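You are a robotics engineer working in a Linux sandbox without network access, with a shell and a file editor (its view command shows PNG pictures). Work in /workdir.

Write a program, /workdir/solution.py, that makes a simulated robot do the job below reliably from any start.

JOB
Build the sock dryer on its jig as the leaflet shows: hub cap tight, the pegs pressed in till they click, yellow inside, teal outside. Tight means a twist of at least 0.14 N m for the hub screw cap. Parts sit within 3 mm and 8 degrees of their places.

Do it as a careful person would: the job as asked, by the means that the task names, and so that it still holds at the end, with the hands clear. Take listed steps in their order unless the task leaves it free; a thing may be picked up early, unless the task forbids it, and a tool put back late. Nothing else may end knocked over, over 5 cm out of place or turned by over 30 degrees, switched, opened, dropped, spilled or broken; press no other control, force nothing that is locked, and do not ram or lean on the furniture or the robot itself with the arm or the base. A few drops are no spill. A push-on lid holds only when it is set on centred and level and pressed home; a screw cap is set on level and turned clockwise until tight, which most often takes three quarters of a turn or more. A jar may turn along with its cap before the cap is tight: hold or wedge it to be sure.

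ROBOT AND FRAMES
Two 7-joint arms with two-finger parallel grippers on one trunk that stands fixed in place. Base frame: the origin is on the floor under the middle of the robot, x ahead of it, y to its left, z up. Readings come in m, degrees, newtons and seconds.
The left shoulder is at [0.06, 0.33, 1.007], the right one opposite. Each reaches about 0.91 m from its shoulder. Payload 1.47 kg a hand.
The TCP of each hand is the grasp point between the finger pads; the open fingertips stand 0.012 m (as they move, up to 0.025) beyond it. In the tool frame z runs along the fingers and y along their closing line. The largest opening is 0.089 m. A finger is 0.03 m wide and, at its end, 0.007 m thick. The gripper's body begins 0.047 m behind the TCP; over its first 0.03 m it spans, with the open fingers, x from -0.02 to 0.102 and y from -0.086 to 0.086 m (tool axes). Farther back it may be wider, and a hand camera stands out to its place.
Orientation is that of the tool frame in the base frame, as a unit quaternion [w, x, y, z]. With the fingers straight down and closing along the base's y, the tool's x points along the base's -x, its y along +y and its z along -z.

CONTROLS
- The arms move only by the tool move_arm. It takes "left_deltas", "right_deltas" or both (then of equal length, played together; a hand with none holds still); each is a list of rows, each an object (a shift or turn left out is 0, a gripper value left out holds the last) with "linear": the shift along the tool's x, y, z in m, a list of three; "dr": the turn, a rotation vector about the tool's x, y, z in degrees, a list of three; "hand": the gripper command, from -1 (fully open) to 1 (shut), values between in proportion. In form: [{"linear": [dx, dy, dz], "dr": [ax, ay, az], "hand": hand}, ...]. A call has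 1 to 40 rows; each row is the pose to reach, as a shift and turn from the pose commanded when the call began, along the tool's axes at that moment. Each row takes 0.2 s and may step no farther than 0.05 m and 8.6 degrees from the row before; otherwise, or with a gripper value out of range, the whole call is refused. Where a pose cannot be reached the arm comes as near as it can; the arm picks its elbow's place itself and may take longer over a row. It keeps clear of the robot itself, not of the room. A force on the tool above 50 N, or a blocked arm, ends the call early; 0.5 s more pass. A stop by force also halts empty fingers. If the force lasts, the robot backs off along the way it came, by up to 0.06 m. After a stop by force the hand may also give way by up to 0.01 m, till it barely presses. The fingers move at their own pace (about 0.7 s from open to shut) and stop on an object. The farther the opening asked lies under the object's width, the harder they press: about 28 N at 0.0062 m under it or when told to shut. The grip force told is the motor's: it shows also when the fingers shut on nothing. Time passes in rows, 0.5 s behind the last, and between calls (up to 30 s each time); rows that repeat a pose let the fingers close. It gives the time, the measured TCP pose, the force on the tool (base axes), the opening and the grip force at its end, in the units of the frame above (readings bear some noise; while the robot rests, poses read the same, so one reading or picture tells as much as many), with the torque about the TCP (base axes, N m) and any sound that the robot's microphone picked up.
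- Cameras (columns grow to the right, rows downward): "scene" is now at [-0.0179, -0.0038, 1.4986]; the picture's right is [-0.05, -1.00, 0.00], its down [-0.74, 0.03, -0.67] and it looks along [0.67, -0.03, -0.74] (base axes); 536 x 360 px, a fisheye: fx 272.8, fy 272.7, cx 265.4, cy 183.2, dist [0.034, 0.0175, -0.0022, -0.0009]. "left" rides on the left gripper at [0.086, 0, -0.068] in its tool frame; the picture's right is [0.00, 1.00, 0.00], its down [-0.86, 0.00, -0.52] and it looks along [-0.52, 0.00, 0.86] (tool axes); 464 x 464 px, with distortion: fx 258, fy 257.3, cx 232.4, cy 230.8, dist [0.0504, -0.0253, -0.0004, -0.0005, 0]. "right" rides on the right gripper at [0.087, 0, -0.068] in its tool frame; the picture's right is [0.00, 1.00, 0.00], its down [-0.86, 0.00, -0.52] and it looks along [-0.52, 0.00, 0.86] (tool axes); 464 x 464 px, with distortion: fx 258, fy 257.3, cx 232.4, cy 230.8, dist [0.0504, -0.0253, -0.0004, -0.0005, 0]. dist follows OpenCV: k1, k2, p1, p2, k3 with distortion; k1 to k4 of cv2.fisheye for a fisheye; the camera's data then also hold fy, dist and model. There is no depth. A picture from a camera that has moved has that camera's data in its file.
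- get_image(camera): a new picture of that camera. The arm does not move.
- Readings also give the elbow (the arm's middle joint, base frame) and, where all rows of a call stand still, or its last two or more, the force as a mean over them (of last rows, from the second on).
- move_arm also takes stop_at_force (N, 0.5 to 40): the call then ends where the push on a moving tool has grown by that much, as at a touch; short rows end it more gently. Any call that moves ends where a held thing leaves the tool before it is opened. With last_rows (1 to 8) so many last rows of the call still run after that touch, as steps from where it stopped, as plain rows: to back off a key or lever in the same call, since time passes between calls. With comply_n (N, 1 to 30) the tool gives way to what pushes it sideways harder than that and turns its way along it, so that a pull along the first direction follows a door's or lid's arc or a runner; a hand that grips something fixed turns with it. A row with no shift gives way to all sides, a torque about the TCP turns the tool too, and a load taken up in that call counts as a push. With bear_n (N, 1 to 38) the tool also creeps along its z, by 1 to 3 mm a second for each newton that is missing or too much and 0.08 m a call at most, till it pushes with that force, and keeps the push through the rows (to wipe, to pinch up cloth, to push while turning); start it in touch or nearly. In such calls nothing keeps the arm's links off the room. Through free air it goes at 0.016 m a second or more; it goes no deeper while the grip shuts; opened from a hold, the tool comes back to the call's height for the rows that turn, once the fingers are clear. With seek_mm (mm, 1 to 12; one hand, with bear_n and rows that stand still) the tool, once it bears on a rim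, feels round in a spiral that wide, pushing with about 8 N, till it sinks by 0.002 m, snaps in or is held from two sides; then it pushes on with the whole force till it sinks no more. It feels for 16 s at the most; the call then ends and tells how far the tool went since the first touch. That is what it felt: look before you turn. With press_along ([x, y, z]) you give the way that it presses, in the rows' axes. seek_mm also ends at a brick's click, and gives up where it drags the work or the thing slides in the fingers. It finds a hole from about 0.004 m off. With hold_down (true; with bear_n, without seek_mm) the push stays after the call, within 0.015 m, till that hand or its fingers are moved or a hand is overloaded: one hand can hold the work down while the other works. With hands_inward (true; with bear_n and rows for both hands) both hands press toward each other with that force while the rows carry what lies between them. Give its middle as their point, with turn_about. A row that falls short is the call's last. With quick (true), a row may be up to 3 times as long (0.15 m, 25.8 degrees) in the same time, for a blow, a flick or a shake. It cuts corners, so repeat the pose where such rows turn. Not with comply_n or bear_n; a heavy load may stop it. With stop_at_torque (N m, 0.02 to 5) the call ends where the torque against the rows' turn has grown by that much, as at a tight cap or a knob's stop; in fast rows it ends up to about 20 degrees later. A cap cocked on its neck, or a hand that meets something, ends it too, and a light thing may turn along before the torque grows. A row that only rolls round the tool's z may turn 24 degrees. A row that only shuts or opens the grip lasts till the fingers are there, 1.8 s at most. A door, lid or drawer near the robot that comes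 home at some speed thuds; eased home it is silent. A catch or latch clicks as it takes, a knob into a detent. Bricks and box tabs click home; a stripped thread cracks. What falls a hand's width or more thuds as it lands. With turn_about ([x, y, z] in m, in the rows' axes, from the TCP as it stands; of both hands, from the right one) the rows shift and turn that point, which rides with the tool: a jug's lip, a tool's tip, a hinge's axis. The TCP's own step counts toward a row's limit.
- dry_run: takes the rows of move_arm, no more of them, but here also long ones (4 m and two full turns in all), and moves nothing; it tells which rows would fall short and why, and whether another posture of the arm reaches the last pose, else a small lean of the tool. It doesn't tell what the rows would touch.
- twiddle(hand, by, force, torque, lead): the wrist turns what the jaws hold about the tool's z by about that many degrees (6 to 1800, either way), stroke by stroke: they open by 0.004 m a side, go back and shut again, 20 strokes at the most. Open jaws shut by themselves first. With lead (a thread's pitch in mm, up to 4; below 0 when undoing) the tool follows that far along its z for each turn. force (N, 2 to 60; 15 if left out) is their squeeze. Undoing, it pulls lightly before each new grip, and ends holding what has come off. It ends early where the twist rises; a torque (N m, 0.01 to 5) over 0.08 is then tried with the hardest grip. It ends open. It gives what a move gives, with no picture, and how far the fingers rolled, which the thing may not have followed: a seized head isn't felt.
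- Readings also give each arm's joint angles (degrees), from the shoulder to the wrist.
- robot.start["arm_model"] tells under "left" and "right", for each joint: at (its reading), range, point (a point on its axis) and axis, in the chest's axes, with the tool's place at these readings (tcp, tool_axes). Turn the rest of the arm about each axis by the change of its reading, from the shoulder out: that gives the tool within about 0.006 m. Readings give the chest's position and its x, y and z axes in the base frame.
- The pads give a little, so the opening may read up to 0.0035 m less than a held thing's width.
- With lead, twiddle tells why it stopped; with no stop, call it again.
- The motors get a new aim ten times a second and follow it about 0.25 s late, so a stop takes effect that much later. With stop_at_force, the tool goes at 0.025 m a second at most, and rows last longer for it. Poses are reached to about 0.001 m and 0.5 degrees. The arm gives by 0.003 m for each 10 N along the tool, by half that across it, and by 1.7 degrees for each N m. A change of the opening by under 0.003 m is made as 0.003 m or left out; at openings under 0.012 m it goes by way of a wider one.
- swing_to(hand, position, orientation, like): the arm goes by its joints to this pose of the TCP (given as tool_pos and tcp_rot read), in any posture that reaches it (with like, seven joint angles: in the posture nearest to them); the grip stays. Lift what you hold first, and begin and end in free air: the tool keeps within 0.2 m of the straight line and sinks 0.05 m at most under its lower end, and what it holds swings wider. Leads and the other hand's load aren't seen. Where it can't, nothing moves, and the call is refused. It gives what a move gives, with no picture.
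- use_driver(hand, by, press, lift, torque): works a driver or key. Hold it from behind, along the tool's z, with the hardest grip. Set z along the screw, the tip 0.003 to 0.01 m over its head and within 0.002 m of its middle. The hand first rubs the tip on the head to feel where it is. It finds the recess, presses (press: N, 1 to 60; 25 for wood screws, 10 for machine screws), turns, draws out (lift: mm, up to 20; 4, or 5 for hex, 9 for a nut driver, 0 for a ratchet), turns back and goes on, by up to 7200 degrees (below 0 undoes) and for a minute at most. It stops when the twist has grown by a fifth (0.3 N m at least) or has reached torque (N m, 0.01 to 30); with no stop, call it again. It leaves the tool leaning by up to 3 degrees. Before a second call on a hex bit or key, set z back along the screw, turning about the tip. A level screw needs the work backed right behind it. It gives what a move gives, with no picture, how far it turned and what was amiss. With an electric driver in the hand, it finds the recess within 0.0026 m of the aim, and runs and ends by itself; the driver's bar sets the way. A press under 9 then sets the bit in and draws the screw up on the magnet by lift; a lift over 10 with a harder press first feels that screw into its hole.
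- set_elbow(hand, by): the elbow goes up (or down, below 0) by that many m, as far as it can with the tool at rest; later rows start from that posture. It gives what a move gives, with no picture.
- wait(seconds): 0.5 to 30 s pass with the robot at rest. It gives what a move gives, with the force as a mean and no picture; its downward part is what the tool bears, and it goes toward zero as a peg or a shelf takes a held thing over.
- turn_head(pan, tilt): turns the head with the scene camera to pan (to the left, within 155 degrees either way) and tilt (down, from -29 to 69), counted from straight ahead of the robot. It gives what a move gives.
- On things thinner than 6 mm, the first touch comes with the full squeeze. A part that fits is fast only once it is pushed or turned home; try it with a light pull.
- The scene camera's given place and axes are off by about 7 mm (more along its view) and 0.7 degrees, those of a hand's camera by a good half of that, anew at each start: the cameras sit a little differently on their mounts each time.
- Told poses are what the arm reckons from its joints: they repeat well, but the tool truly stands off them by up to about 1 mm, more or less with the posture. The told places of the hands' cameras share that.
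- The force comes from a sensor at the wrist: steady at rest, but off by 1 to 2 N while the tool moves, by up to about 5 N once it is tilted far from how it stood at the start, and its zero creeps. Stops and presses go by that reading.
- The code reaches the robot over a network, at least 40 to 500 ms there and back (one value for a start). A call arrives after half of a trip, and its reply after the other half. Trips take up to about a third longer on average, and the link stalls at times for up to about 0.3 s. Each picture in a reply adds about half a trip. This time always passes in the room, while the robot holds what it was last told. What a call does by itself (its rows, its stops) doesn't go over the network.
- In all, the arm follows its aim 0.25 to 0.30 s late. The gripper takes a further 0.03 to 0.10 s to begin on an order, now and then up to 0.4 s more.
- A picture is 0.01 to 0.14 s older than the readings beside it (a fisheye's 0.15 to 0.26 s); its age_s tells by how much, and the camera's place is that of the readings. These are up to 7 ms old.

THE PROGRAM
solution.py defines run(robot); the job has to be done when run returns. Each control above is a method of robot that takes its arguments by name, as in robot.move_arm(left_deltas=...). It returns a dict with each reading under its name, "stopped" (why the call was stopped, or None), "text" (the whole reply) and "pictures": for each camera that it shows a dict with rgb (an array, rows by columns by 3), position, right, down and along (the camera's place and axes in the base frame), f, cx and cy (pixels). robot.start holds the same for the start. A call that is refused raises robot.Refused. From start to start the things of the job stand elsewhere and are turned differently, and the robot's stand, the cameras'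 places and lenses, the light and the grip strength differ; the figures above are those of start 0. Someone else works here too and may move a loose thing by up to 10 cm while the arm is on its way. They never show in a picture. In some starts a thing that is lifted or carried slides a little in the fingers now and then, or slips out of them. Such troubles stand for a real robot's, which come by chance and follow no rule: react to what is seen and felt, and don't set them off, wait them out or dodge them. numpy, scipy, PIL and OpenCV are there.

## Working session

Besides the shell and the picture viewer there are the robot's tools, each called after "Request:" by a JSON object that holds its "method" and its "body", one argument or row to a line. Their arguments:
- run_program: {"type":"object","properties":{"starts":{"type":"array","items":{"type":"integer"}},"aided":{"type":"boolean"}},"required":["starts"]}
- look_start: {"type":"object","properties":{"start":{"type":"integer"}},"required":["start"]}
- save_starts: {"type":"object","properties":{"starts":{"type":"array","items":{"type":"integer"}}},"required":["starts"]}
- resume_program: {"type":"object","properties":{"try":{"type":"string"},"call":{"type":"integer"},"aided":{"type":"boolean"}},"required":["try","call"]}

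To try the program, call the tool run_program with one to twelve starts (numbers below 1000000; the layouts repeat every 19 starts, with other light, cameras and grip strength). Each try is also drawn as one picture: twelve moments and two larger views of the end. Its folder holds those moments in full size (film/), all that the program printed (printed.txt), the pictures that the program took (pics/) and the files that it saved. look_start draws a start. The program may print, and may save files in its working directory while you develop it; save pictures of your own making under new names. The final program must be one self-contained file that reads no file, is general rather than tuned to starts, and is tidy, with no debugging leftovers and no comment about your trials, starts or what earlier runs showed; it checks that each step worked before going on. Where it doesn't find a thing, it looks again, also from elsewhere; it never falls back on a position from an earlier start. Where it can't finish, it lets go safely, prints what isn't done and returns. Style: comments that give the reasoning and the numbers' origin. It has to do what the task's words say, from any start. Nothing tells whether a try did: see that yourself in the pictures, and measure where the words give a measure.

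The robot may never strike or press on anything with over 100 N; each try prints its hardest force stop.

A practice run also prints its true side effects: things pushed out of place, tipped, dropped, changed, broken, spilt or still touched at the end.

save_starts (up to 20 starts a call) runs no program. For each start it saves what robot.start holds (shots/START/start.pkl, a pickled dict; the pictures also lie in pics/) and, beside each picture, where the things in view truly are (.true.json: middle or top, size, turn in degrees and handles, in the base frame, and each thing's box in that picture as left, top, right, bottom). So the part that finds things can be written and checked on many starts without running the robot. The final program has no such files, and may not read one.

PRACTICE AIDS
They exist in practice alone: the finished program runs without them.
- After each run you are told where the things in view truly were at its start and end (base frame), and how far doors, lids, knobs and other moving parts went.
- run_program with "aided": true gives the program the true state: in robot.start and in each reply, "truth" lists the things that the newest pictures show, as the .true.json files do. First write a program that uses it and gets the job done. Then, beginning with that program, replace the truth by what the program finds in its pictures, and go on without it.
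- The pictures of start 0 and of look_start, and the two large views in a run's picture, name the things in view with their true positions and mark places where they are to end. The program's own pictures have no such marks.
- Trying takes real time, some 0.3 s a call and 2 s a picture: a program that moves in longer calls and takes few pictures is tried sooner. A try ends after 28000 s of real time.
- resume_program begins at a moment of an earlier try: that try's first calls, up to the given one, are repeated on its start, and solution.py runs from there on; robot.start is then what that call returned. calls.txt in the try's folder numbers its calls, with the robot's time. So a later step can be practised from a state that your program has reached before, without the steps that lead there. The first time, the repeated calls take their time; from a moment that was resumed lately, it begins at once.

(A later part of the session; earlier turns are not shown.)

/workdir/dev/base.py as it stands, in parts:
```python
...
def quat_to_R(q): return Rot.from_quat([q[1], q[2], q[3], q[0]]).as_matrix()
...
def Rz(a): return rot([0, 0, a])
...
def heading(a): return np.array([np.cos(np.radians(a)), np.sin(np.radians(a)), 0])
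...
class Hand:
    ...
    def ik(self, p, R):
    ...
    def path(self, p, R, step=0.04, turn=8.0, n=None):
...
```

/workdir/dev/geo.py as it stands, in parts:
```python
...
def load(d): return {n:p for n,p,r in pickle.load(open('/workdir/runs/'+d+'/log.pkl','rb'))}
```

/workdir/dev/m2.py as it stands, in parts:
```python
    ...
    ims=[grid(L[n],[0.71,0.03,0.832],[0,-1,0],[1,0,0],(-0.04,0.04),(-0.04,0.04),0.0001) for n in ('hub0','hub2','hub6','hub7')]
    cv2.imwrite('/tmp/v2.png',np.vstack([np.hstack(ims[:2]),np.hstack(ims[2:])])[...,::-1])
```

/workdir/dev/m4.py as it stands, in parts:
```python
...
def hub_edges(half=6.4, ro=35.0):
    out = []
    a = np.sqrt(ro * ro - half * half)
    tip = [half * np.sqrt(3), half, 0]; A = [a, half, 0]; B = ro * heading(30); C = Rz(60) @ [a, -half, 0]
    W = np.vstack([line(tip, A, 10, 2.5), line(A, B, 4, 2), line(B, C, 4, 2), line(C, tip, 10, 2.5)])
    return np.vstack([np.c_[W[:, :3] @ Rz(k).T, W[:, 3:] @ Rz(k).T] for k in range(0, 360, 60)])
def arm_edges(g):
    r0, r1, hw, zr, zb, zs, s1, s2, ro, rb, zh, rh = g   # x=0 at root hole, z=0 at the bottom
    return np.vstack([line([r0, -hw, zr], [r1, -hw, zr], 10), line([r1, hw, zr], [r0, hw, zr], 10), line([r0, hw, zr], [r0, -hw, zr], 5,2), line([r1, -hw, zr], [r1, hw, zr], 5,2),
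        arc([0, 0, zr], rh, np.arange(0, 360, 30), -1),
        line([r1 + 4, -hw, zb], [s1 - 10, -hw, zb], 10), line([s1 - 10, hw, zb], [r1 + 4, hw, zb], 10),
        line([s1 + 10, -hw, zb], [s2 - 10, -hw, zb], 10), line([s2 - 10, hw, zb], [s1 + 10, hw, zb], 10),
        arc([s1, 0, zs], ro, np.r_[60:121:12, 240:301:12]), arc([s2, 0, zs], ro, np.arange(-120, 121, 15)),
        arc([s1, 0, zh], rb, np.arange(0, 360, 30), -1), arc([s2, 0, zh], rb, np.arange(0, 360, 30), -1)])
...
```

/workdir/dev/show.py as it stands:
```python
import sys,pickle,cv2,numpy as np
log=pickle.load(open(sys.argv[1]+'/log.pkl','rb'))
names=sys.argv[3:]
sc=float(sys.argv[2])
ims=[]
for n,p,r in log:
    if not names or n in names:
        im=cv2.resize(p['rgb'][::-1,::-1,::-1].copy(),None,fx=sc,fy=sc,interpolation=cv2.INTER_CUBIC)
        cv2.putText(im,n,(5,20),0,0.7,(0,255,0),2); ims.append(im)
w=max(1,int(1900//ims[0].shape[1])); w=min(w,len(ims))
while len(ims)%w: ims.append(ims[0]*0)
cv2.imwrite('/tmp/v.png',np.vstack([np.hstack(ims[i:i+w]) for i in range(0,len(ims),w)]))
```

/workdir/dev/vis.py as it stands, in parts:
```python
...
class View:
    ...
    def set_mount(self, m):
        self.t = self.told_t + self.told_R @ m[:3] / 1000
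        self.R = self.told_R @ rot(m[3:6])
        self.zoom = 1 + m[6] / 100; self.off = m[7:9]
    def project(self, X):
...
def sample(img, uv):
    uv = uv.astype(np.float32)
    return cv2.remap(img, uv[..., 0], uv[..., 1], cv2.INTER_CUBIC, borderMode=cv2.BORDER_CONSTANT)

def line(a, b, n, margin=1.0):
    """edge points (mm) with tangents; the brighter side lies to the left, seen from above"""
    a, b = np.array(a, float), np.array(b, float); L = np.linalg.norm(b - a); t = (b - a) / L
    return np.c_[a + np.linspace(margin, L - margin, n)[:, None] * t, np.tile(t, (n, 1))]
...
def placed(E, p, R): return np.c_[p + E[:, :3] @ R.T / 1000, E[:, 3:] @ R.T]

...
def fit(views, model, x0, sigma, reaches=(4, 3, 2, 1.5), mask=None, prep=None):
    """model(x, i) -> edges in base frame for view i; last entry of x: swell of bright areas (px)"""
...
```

Request:
{"method": "resume_program", "body": {
  "try": "007_start0",
  "call": 122,
  "aided": true
}}

```text
start 0: the program crashed; ended at 293 s after 29 calls; force stops 4, the hardest at 121 N; side effects: none; picture: runs/009_start0/film.png
truly, at the start (base frame, m): sock dryer arm middle [0.555, 0.327, 0.739], turned 78.0 degrees; sock dryer arm middle [0.614, 0.26, 0.739], turned 85.0 degrees; sock dryer arm middle [0.663, 0.357, 0.739], turned 92.0 degrees; sock dryer arm middle [0.729, 0.306, 0.739], turned 90.0 degrees; sock dryer arm middle [0.775, 0.288, 0.739], turned 86.0 degrees; sock dryer arm middle [0.831, 0.285, 0.739], turned 77.0 degrees; yellow sock peg middle [0.604, -0.228, 0.767], turned 0.0 degrees; teal sock peg middle [0.712, -0.228, 0.767], turned 0.0 degrees; yellow sock peg middle [0.604, -0.27, 0.767], turned 0.0 degrees; teal sock peg middle [0.712, -0.27, 0.767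], turned 0.0 degrees; yellow sock peg middle [0.604, -0.312, 0.767], turned 0.0 degrees; teal sock peg middle [0.712, -0.312, 0.767], turned 0.0 degrees; yellow sock peg middle [0.658, -0.228, 0.767], turned 0.0 degrees; teal sock peg middle [0.766, -0.228, 0.767], turned 0.0 degrees; yellow sock peg middle [0.658, -0.27, 0.767], turned 0.0 degrees; teal sock peg middle [0.766, -0.27, 0.767], turned 0.0 degrees
truly, at the end (base frame, m): sock dryer arm middle [0.787, -0.014, 0.817], turned -29.0 degrees; sock dryer arm middle [0.612, 0.261, 0.739], turned 84.0 degrees; sock dryer arm middle [0.702, -0.059, 0.817], turned -96.0 degrees; sock dryer arm middle [0.632, -0.014, 0.817], turned -149.0 degrees; sock dryer arm middle [0.632, 0.077, 0.817], turned 150.0 degrees; sock dryer arm middle [0.794, 0.285, 0.739], turned 80.0 degrees; yellow sock peg middle [0.604, -0.228, 0.767], turned 0.0 degrees; teal sock peg middle [0.712, -0.228, 0.767], turned 0.0 degrees; yellow sock peg middle [0.604, -0.27, 0.767], turned 0.0 degrees; teal sock peg middle [0.712, -0.27, 0.767], turned 0.0 degrees; yellow sock peg middle [0.604, -0.312, 0.767], turned 0.0 degrees; teal sock peg middle [0.712, -0.312, 0.767], turned 0.0 degrees; yellow sock peg middle [0.658, -0.228, 0.767], turned 0.0 degrees; teal sock peg middle [0.766, -0.228, 0.767], turned 9.0 degrees; yellow sock peg middle [0.658, -0.27, 0.767], turned 0.0 degrees; teal sock peg middle [0.766, -0.27, 0.767], turned 0.0 degrees
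['stopped', 'text', 'time_s', 'left_tool_pos', 'left_tcp_rot', 'left_contact_force', 'left_mean force', 'left_ft_torque', 'left_opening', 'left_grip_force', 'left_joint angles', 'left_elbow', 'right_tool_pos', 'right_tcp_rot', 'right_contact_force', 'right_mean force', 'right_ft_torque', 'right_opening', 'right_grip_force', 'right_joint angles', 'right_elbow', "left joints allow a turn about the tool's z of", 'chest position', 'chest axes', 'head pan, tilt', 'truth', 'pictures', 'arm_model']
hub0 [0.6635 0.0045 0.9157] 0.476
hub1 [0.6605 0.0029 0.8481] 0.446
hub2 [ 0.6903 -0.0248  0.8621] 0.505
hub3 [0.6535 0.0457 0.8621] 0.515
  go right [0.6535 0.0457 0.8621] err 0.0193 stretch 0.5153
hub4 [ 0.6268 -0.0158  0.8686] 0.417
hub5 [0.6703 0.0083 0.8663] 0.481
cap0 [ 0.8244 -0.1639  0.8005] 0.554
cap1 [ 0.786  -0.151   0.7745] 0.525
cap2 [ 0.832  -0.1368  0.7674] 0.585
cap3 [ 0.7157 -0.1809  0.7981] 0.446
  go right [ 0.7  -0.25  0.95] err 0.0034 stretch 0.4217
peg0 [ 0.619  -0.27    0.8473] 0.371
peg1 [ 0.6303 -0.3181  0.8415] 0.425
peg2 [ 0.6303 -0.2219  0.8415] 0.472
Traceback (most recent call last):
  File "solution.py", line 139, in run
    look('peg%d' % i, [0.658, -0.27, 0.8], d, yaw, lean)
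    ~~~~^^^^^^^^^^^^^^^^^^^^^^^^^^^^^^^^^^^^^^^^^^^^^^^^
  File "solution.py", line 131, in look
    if Rr.stretch(p, R) < 0.645: Rr.go(p, R, hold=2); Rr.snap(name)
                                 ~~~~~^^^^^^^^^^^^^^
  File "solution.py", line 95, in go
    self.play(poses + [poses[-1]] * hold, grip, **kw)
    ~~~~~~~~~^^^^^^^^^^^^^^^^^^^^^^^^^^^^^^^^^^^^^^^^
  File "solution.py", line 85, in play
    self.take(self.robot.move_arm(**{self.side + '_deltas': self.rows(poses[:k], grip)}, **kw))
              ~~~~~~~~~~~~~~~~~~~^^^^^^^^^^^^^^^^^^^^^^^^^^^^^^^^^^^^^^^^^^^^^^^^^^^^^^^^^^^^^
Refused: row 1 steps farther than a row can; nothing moved
```

```bash
cd /workdir && ls runs/009_start0 runs/009_start0/film && tail -32 runs/009_start0/calls.txt | cut -c1-200 && python3 - <<'E'
import pickle
for n,p,r in pickle.load(open('/workdir/runs/009_start0/log.pkl','rb')):
    print(n, r['time_s'], r['right_tool_pos'], r['right_contact_force'], (r['stopped'] or '')[:110])
E
python3 dev/show.py runs/009_start0 0.8
```

```text
runs/009_start0:
calls.txt
film
film.png
log.pkl
pics
printed.txt
solution.py

runs/009_start0/film:
00_0s.png
01_19s.png
02_41s.png
03_63s.png
04_84s.png
05_102s.png
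06_126s.png
07_154s.png
08_182s.png
09_216s.png
10_260s.png
11_293s.png
119 230.8 s move_arm
120 231.4 s get_image
121 232.1 s get_image
122 236.3 s move_arm
123 240.3 s move_arm
124 244.3 s move_arm
125 245.0 s get_image
126 247.3 s move_arm
127 247.8 s get_image
128 251.7 s move_arm
129 252.1 s get_image
130 256.7 s move_arm
131 257.2 s get_image
132 260.5 s move_arm
133 261.0 s get_image
134 263.6 s move_arm
135 264.1 s get_image
136 266.6 s move_arm
137 268.8 s move_arm
138 269.2 s get_image
139 271.7 s move_arm
140 272.2 s get_image
141 274.3 s move_arm
142 274.8 s get_image
143 277.1 s move_arm
144 277.5 s get_image
145 280.0 s move_arm
146 282.2 s move_arm
147 282.7 s get_image
148 286.9 s move_arm
149 287.4 s get_image
150 292.4 s move_arm
hub0 244.3 [0.6631, 0.0048, 0.9155] [0.5, 0.0, 0.1] 
hub1 247.3 [0.66, 0.0034, 0.8484] [0.6, 0.0, 0.3] 
hub2 251.7 [0.6899, -0.0247, 0.8624] [1.1, 0.2, 0.3] 
hub3 256.7 [0.662, 0.0284, 0.8626] [0.5, -0.1, 0.1] 
hub4 260.5 [0.6277, -0.0163, 0.8685] [0.8, 0.1, 0.5] 
hub5 263.6 [0.6706, 0.0074, 0.8663] [0.7, -0.1, 0.1] 
cap0 268.8 [0.8141, -0.1676, 0.8141] [0.3, -0.6, 0.6] stopped in row 7 (right hand): the force on the tool passed its limit at 63 N (the readings are from after the
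cap1 271.7 [0.7999, -0.1672, 0.8197] [1.5, -0.1, 5.1] stopped in row 7 (right hand): the force on the tool passed its limit at 69 N (the readings are from after the
cap2 274.3 [0.8239, -0.1702, 0.804] [0.0, -1.4, 2.2] stopped in row 5 (right hand): the force on the tool passed its limit at 121 N (the readings are from after th
cap3 277.1 [0.7807, -0.1816, 0.8163] [1.5, -0.9, 4.1] stopped in row 6 (right hand): the force on the tool passed its limit at 56 N (the readings are from after the
peg0 282.2 [0.6178, -0.27, 0.8488] [0.1, -0.3, 0.2] 
peg1 286.9 [0.63, -0.3174, 0.8419] [0.8, 0.0, 0.3] 
```

View /tmp/v.png

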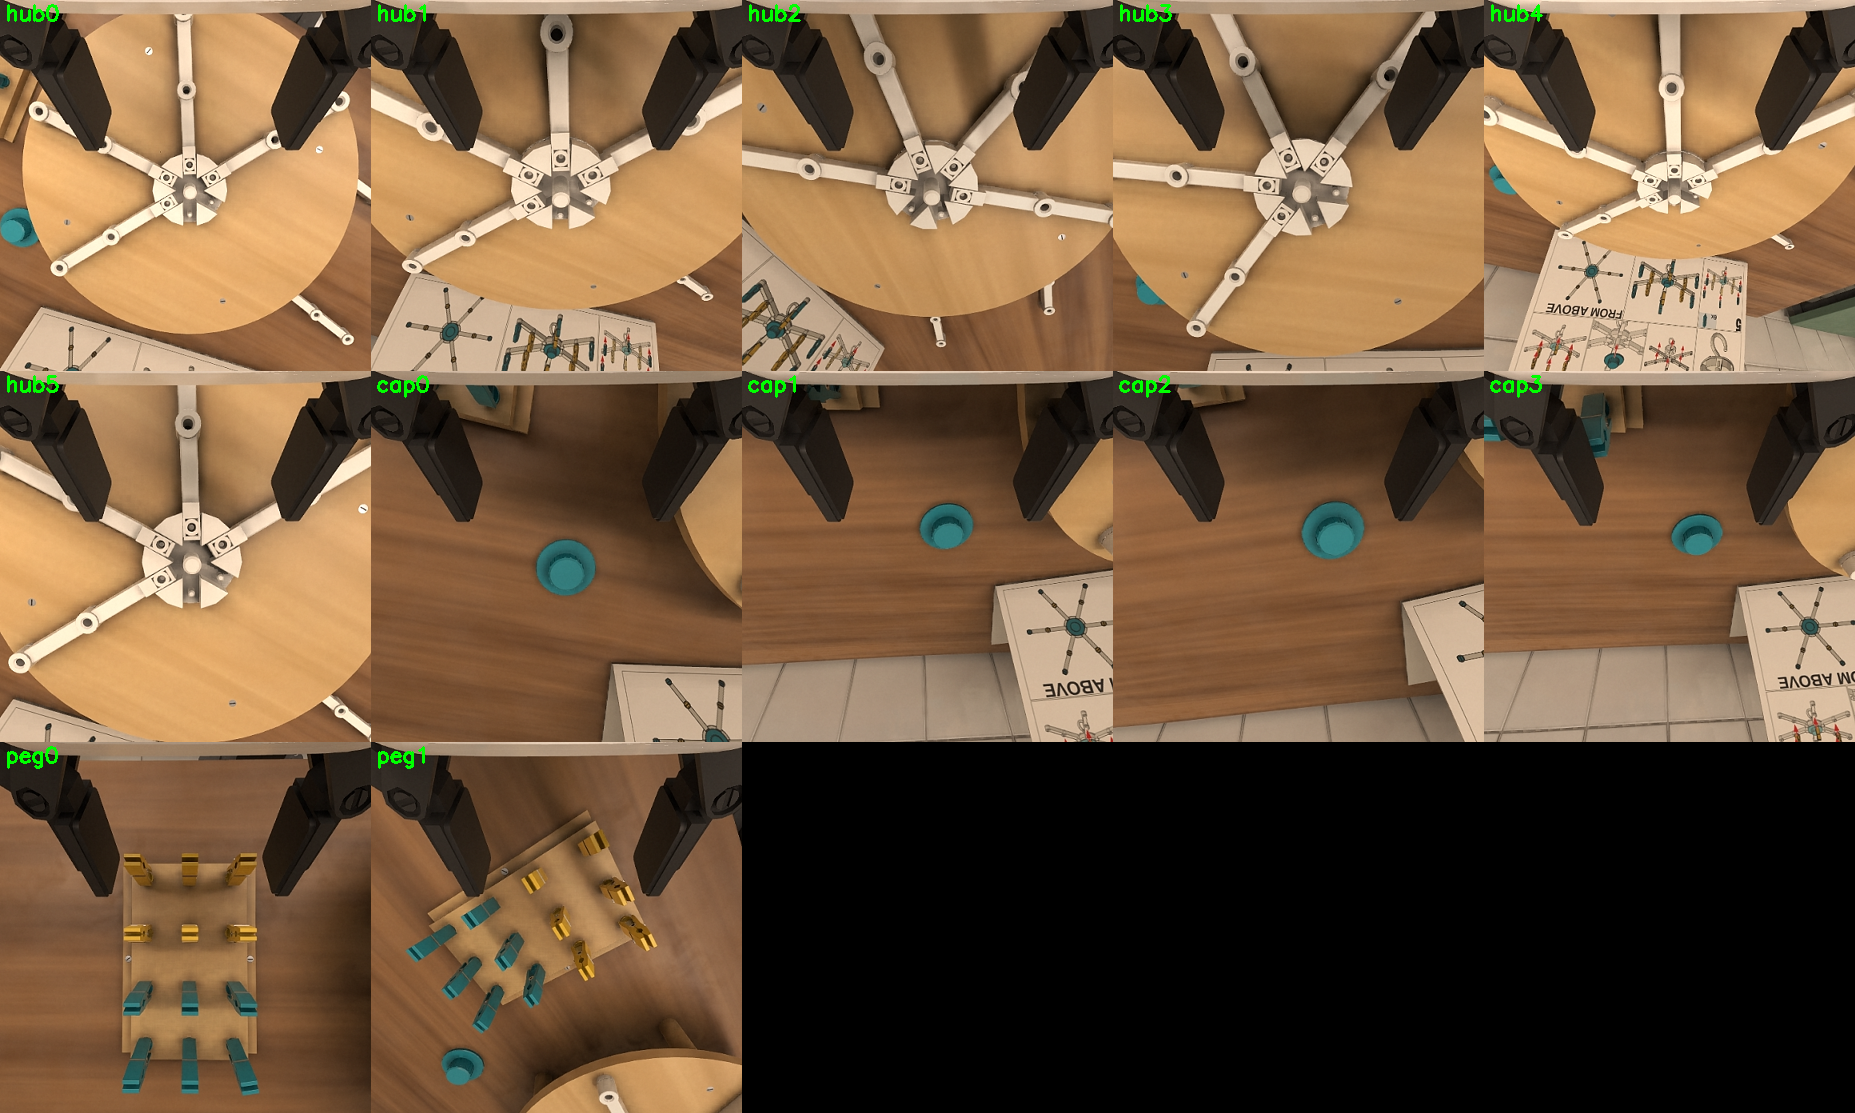

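View /workdir/runs/009_start0/film.png

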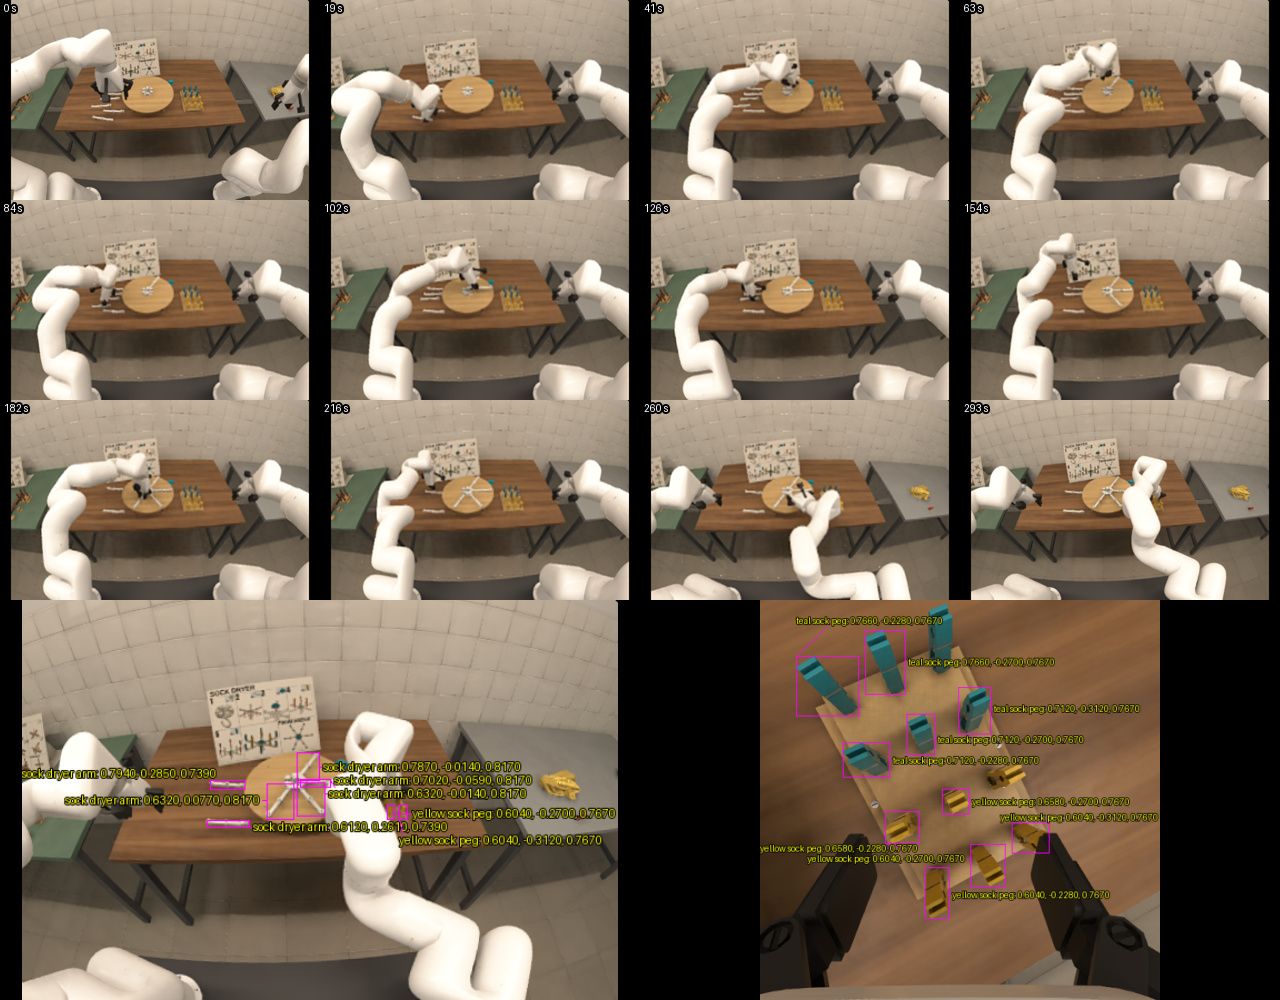

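```bash
cd /workdir
python3 - <<'E'
import pickle,numpy as np,sys
sys.path.insert(0,'dev')
from base import *
st=pickle.load(open('shots/0/start.pkl','rb'))
class Rb: start=st
H=Hand(Rb,'right')
print(np.degrees(H.lim).T)
for n,p,r in pickle.load(open('/workdir/runs/009_start0/log.pkl','rb')):
    R=quat_to_R(r['right_tcp_rot'])
    print(n, np.array(r['right_joint angles']), r['right_elbow'], np.round(H.ik(np.array(r['right_tool_pos']),R)[0]))
    if n=='hub3': print(r['text'][:900])
E
cat > dev/m5.py <<'E'
from vis import *
from m4 import hub_edges
import geo
A=geo.load('009_start0'); B=geo.load('005_start0')
views=[View(A['hub%d'%i]) for i in range(6)]
def prep(x):
    for v in views: v.set_mount(np.r_[x[:6],0,0,0])
E=hub_edges(6.63,35.5)
keep=np.ones(len(E),bool)
for k in range(6): keep[28*k:28*k+10]=False; keep[28*k+18:28*k+28]=False
from m4 import arm_edges
g=[-8.8,16.9,5.85,17.6,12.7,15.05,67,129.8,8.4,3.25,13.9,3.0]
AE=arm_edges(g)[30:]
def model(x,i):
    h=x[6:9]/1000
    out=[placed(E[keep],h,Rz(x[9]))]
    for j,a in enumerate((120,180,240,300)):
        out.append(placed(AE,h+0.025*heading(x[9]+a)-[0,0,0.0176],Rz(x[9]+a+x[10+j])))
    return np.vstack(out)
x,sd,e,W=fit(views,model,np.r_[np.zeros(6),710.4,30.5,825.6,30,0,0,0,0,0],[4,4,4,.5,.5,.5,3,3,3,2,1,1,1,1,.3],reaches=(8,6,4,3,2,1.5,1.5),prep=prep)
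print(x,sd,np.sqrt(np.average(np.minimum(e*e,1),weights=W)))
m=np.r_[x[:6],0,0,0]
caps=[View(A[n],m) for n in ('cap0','cap1','cap2','cap3','peg1')]+[View(B[n],m) for n in ('cap0','cap1','rack0','high0')]
ims=[]
for v in caps:
    uv=v.project(np.array([0.885,-0.151,0.738])); u,w=np.round(uv).astype(int)
    im=cv2.resize(cv2.getRectSubPix(v.rgb,(100,100),(float(u),float(w))),None,fx=5,fy=5,interpolation=cv2.INTER_CUBIC).clip(0,255).astype(np.uint8)[:,:,::-1].copy()
    import sys
    cx,cy,rf,zf,rk,zk=map(float,sys.argv[1:7])
    for r,z in ((rf,0),(rf,zf),(rk,zf),(rk,zk)):
        P=v.project(np.c_[cx+r*np.cos(np.arange(24)*np.pi/12),cy+r*np.sin(np.arange(24)*np.pi/12),np.full(24,730+z)]/1000)
        for q in (P-[u,w]+49.5+0.5)*5-0.5: cv2.circle(im,tuple(np.round(q).astype(int).tolist()),1,(0,0,255) if z else (255,255,255),-1)
    ims.append(im)
cv2.imwrite('/tmp/v.png',np.vstack([np.hstack(ims[i:i+3]) for i in (0,3,6)]))
E
cd dev && python3 m5.py 885 -151 25 3 14 18
```

```text
[[-175. -116. -175.   -3. -175.  -95. -175.]
 [ 175.  118.  175.  181.  175.  178.  175.]]
hub0 [ 20.2  26.9   7.8 108.3 -18.6   5.4  15. ] [0.225, -0.262, 1.2452] [ 29.  26.  -0. 109.  -2.   5.   2.]
hub1 [ 42.1  42.5 -18.2 115.9 -11.  -37.8  19. ] [0.2449, -0.1848, 1.1888] [ 29.  41.   0. 116.  -0. -37.   0.]
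hub2 [   7.6   68.5    0.2   45.6 -117.   -54.6   83.5] [0.349, -0.2909, 1.065] [  17.   38.    0.   94.   82.   41. -117.]
hub3 [ 69.8  84.  -95.6  66.7 -92.1 -53.2 175.2] [0.2091, -0.075, 1.0431] [ 32.  35.  -0.  98. -72.  20.  89.]
time_s: 256.7
left_tool_pos: [0.4517, 0.3994, 1.0001]
left_tcp_rot: [-0.014, 0.982, 0.083, 0.171]
left_contact_force: [0.6, 0.3, 0.2]
left_ft_torque: [-0.05, 0.09, -0.01]
left_opening: 0.0884
left_grip_force: 0.2
left_joint angles: [16.1, -32.2, -23.8, 145.1, -18.6, 46.2, 13.9]
left_elbow: [-0.0449, 0.3822, 1.28]
right_tool_pos: [0.662, 0.0284, 0.8626]
right_tcp_rot: [-0.003, 0.924, 0.057, 0.377]
right_contact_force: [0.5, -0.1, 0.1]
right_ft_torque: [0.01, 0.06, 0.01]
right_opening: 0.0887
right_grip_force: 0.1
right_joint angles: [69.8, 84.0, -95.6, 66.7, -92.1, -53.2, 175.2]
right_elbow: [0.2091, -0.075, 1.0431]
right hand out of reach, approached as far as the arm can: row 16 (row 16: joint 7 at its end (1 is at the shoulder); short by 0.004 m and 5.0 degrees)
right joints allow a turn about the tool's z of: [0.0, -360.0]
chest position: [-0.0, -0.0, 1.007]
chest axes: [[1.0, 0.0001,
hub4 [ 84.5  99.8 -85.  121.5  -6.1 -67.5  97.5] [0.14, -0.0481, 0.953] [ 29.  45.   0. 123.   0. -63.  -0.]
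hub5 [ 61.4  79.7 -89.7  73.3 -71.9 -63.5 132.7] [0.244, -0.102, 1.059] [ 29.  33.   0. 108.   2.  -1.  -2.]
cap0 [ 35.1  85.5 -83.   56.4 -63.9 -48.  133.1] [0.3288, -0.205, 1.024] [ 12.  53.   0.  90.  -1. -12.   1.]
cap1 [ 59.4 101.4 -86.4  94.3 -12.5 -39.4 111.2] [0.251, -0.1101, 0.9461] [ 19.  63.  -0.  89.  23. -47.  -7.]
cap2 [ 50.4  80.7 -68.8  82.3 -38.6 -22.3 110. ] [0.284, -0.136, 1.035] [  12.   55.   -0.   76. -126.   20.  140.]
cap3 [ 62.  107.1 -84.7 100.6   2.1 -43.6 103.4] [0.237, -0.1081, 0.9159] [ 17.  65.  -0.  94.  16. -57.  -3.]
peg0 [ 58.7  73.1 -90.3 109.6 -80.6 -66.1 123. ] [0.2498, -0.1179, 1.092] [  2.  15.  -0. 132. -33.   2.  35.]
peg1 [  6.2  58.5 -41.9  87.1 -87.3 -79.9  49.1] [0.3321, -0.336, 1.127] [ -12.   25.    0.  116.   73.   50. -128.]
[  1.6065   2.5837   2.5773  -0.2024   0.6102   0.0424 710.5771  32.1718 824.8735  28.957    1.0084   2.2912   2.0392   1.1085  -0.0985] [0.0499 0.0537 0.0476 0.0148 0.0153 0.0406 0.0273 0.0256 0.0437 0.0547 0.0495 0.0473 0.0445 0.0455 0.0091] 0.3534841189945432
```

View /tmp/v.png

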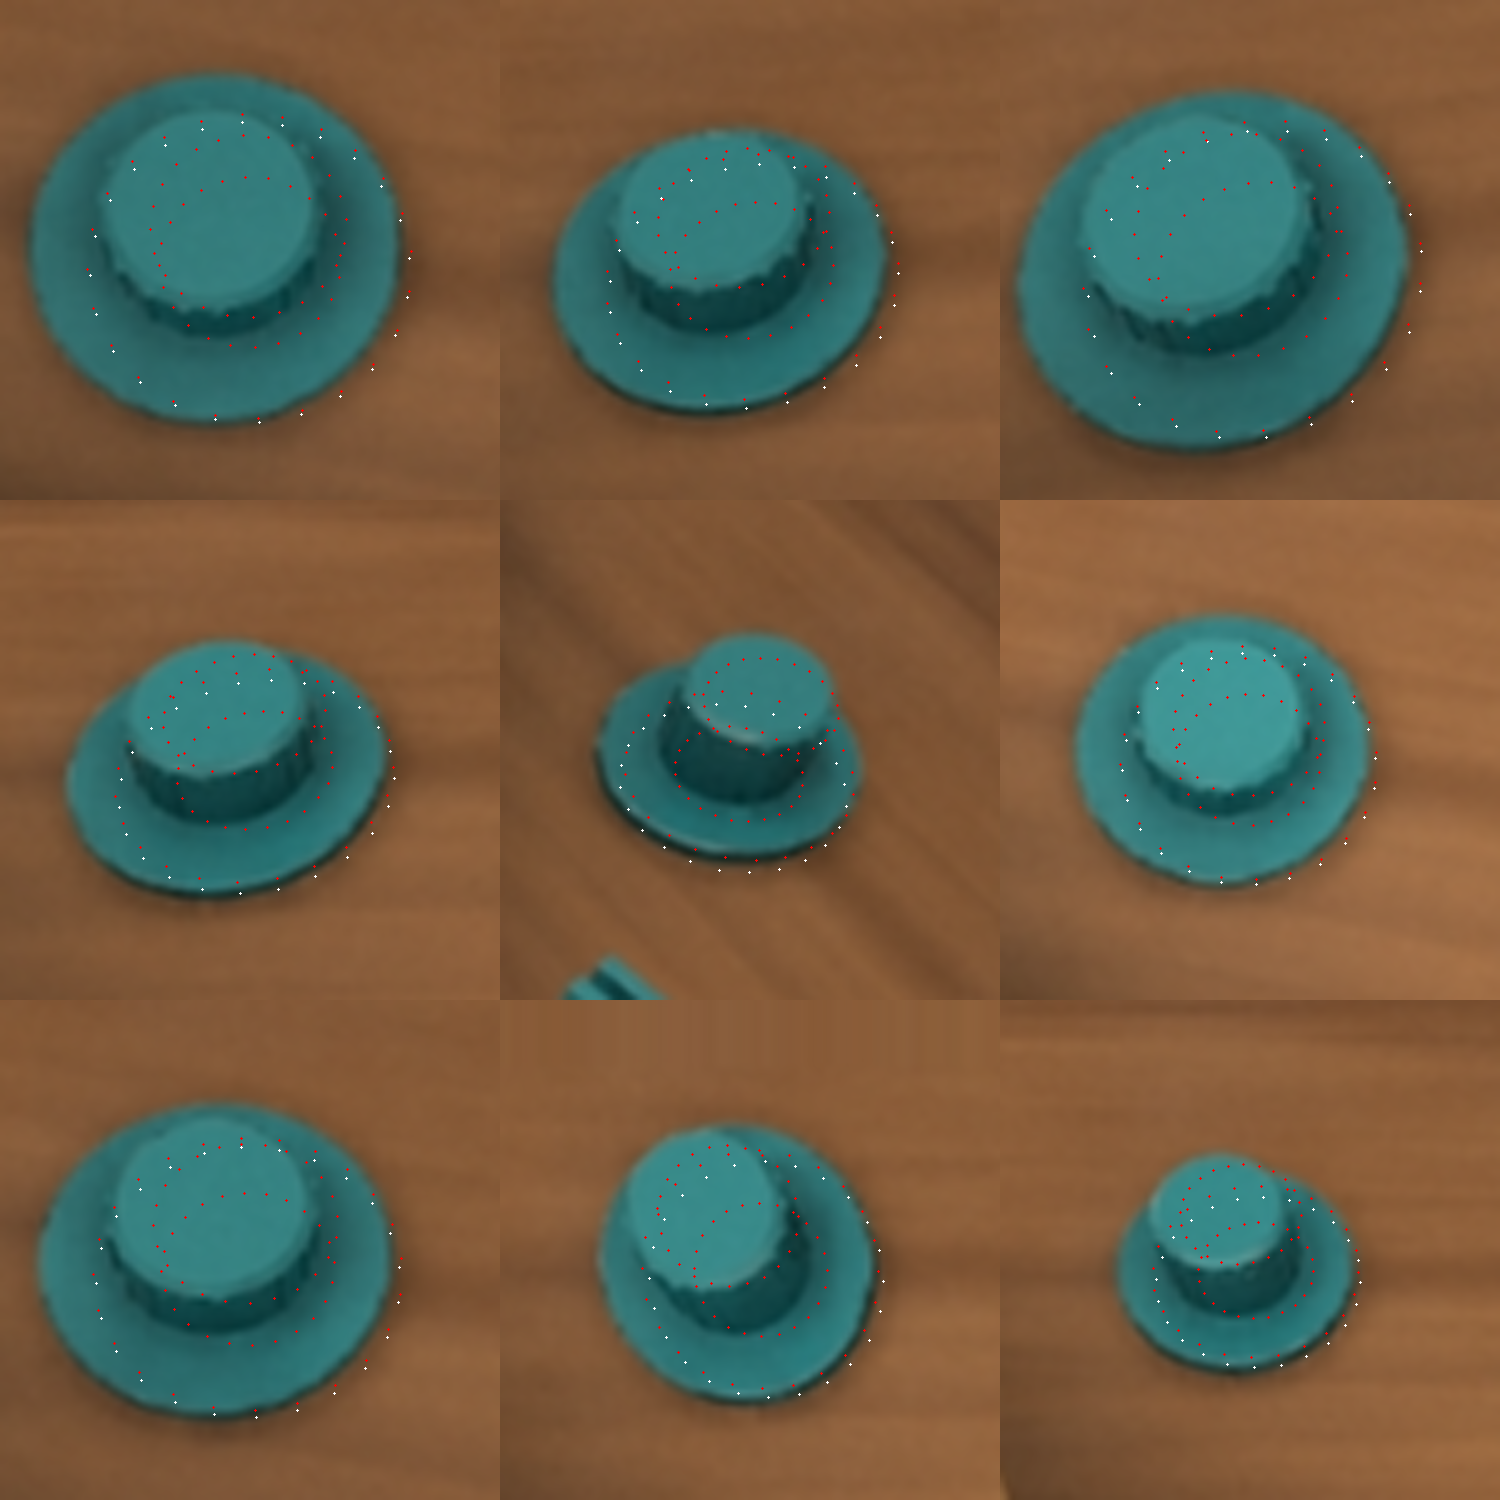

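```bash
cd /workdir/dev && cat > m6.py <<'E'
from vis import *
import geo
from scipy.optimize import least_squares
A=geo.load('009_start0'); B=geo.load('005_start0')
m=np.r_[1.6065,2.5837,2.5773,-0.2024,0.6102,0.0424,0,0,0]
caps=[View(A[n],m) for n in ('cap0','cap1','cap2','cap3','peg1')]+[View(B[n],m) for n in ('cap0','cap1','rack0','high0')]
an=np.arange(48)*np.pi/24
def ring(c,r,z): return np.c_[c[0]+r*np.cos(an),c[1]+r*np.sin(an),np.full(48,730+z)]/1000
crops=[];org=[]
for v in caps:
    u,w=np.round(v.project(np.array([0.887,-0.147,0.738]))).astype(int); org.append(np.array([u,w]))
    crops.append(cv2.resize(cv2.getRectSubPix(v.rgb,(101,101),(float(u),float(w))),None,fx=5,fy=5,interpolation=cv2.INTER_CUBIC))
def px(v,o,X): return (v.project(X)-o+50.5)*5-0.5
dirs=np.c_[np.cos(an),np.sin(an)]
sup=[];sup2=[]
for c in crops:
    t=c[...,1]-c[...,0]; mk=(t>0).astype(np.uint8); n,l,s,_=cv2.connectedComponentsWithStats(mk); k=l[252,252]
    P=np.argwhere(l==k)[:,::-1]; sup.append((P@dirs.T).max(0))
def res(x):
    out=[]
    for i,(v,o,s) in enumerate(zip(caps,org,sup)):
        c=x[:2]+x[6+2*i:8+2*i]
        P=px(v,o,np.vstack([ring(c,x[2],0),ring(c,x[2],x[3]),ring(c,x[4],x[5])]))
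        out.append(((P@dirs.T).max(0)-s)/5)
    return np.r_[np.concatenate(out),x[6:]*0.5]
r=least_squares(res,np.r_[887,-147,28,3,15,22,np.zeros(18)]); x=r.x; print(x,np.sqrt(np.mean(r.fun**2)))
ims=[]
for i,(v,o,c) in enumerate(zip(caps,org,crops)):
    im=c.clip(0,255).astype(np.uint8)[:,:,::-1].copy(); cc=x[:2]+x[6+2*i:8+2*i]
    for rr,z in ((x[2],x[3]),(16,x[3]),(x[4],x[5])):
        for q in px(v,o,ring(cc,rr,z)): cv2.circle(im,tuple(np.round(q).astype(int).tolist()),1,(0,0,255),-1)
    ims.append(im)
cv2.imwrite('/tmp/v.png',np.vstack([np.hstack(ims[i:i+3]) for i in (0,3,6)]))
# peg side outline, rectified into the plane of its near side face
v=View(B['around0'],m); v2=View(A['peg1'],m)
out=[]
for v,c,yy in ((View(B['around0'],m),(0.604,-0.312),0.006),(View(B['around0'],m),(0.658,-0.312),0.006),(View(B['around1'],m),(0.658,-0.312),0.006),(View(A['peg1'],m),(0.658,-0.228),-0.006)):
    s=0.0001; xs=np.arange(-0.02,0.02,s); zs=np.arange(0.81,0.73,-s)
    X=np.stack(np.broadcast_arrays(c[0]+xs[None,:],c[1]+yy+0.0008+0*xs[None,:],zs[:,None]),-1)
    im=sample(v.rgb,v.project(X)).clip(0,255).astype(np.uint8)[:,:,::-1].copy()
    for a in range(0,800,100): cv2.line(im,(0,a),(30,a),(0,255,0)); cv2.putText(im,'%d'%(810-a//10),(32,a+5),0,0.5,(0,255,0))
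    for a in range(0,400,50): cv2.line(im,(a,0),(a,30),(0,255,0))
    out.append(im)
cv2.imwrite('/tmp/v2.png',np.hstack(out))
E
python3 m6.py
```

```text
[ 887.7976 -145.0945   29.262     1.8538   14.7939   17.9089   -0.2768    0.1937    0.3675    0.0046    0.3161    0.1127    0.3946   -0.2907    0.148     0.4815   -0.0634    0.049    -0.0917
    0.1978   -0.411    -0.3044   -0.3833   -0.4442] 0.10563319871333227
```

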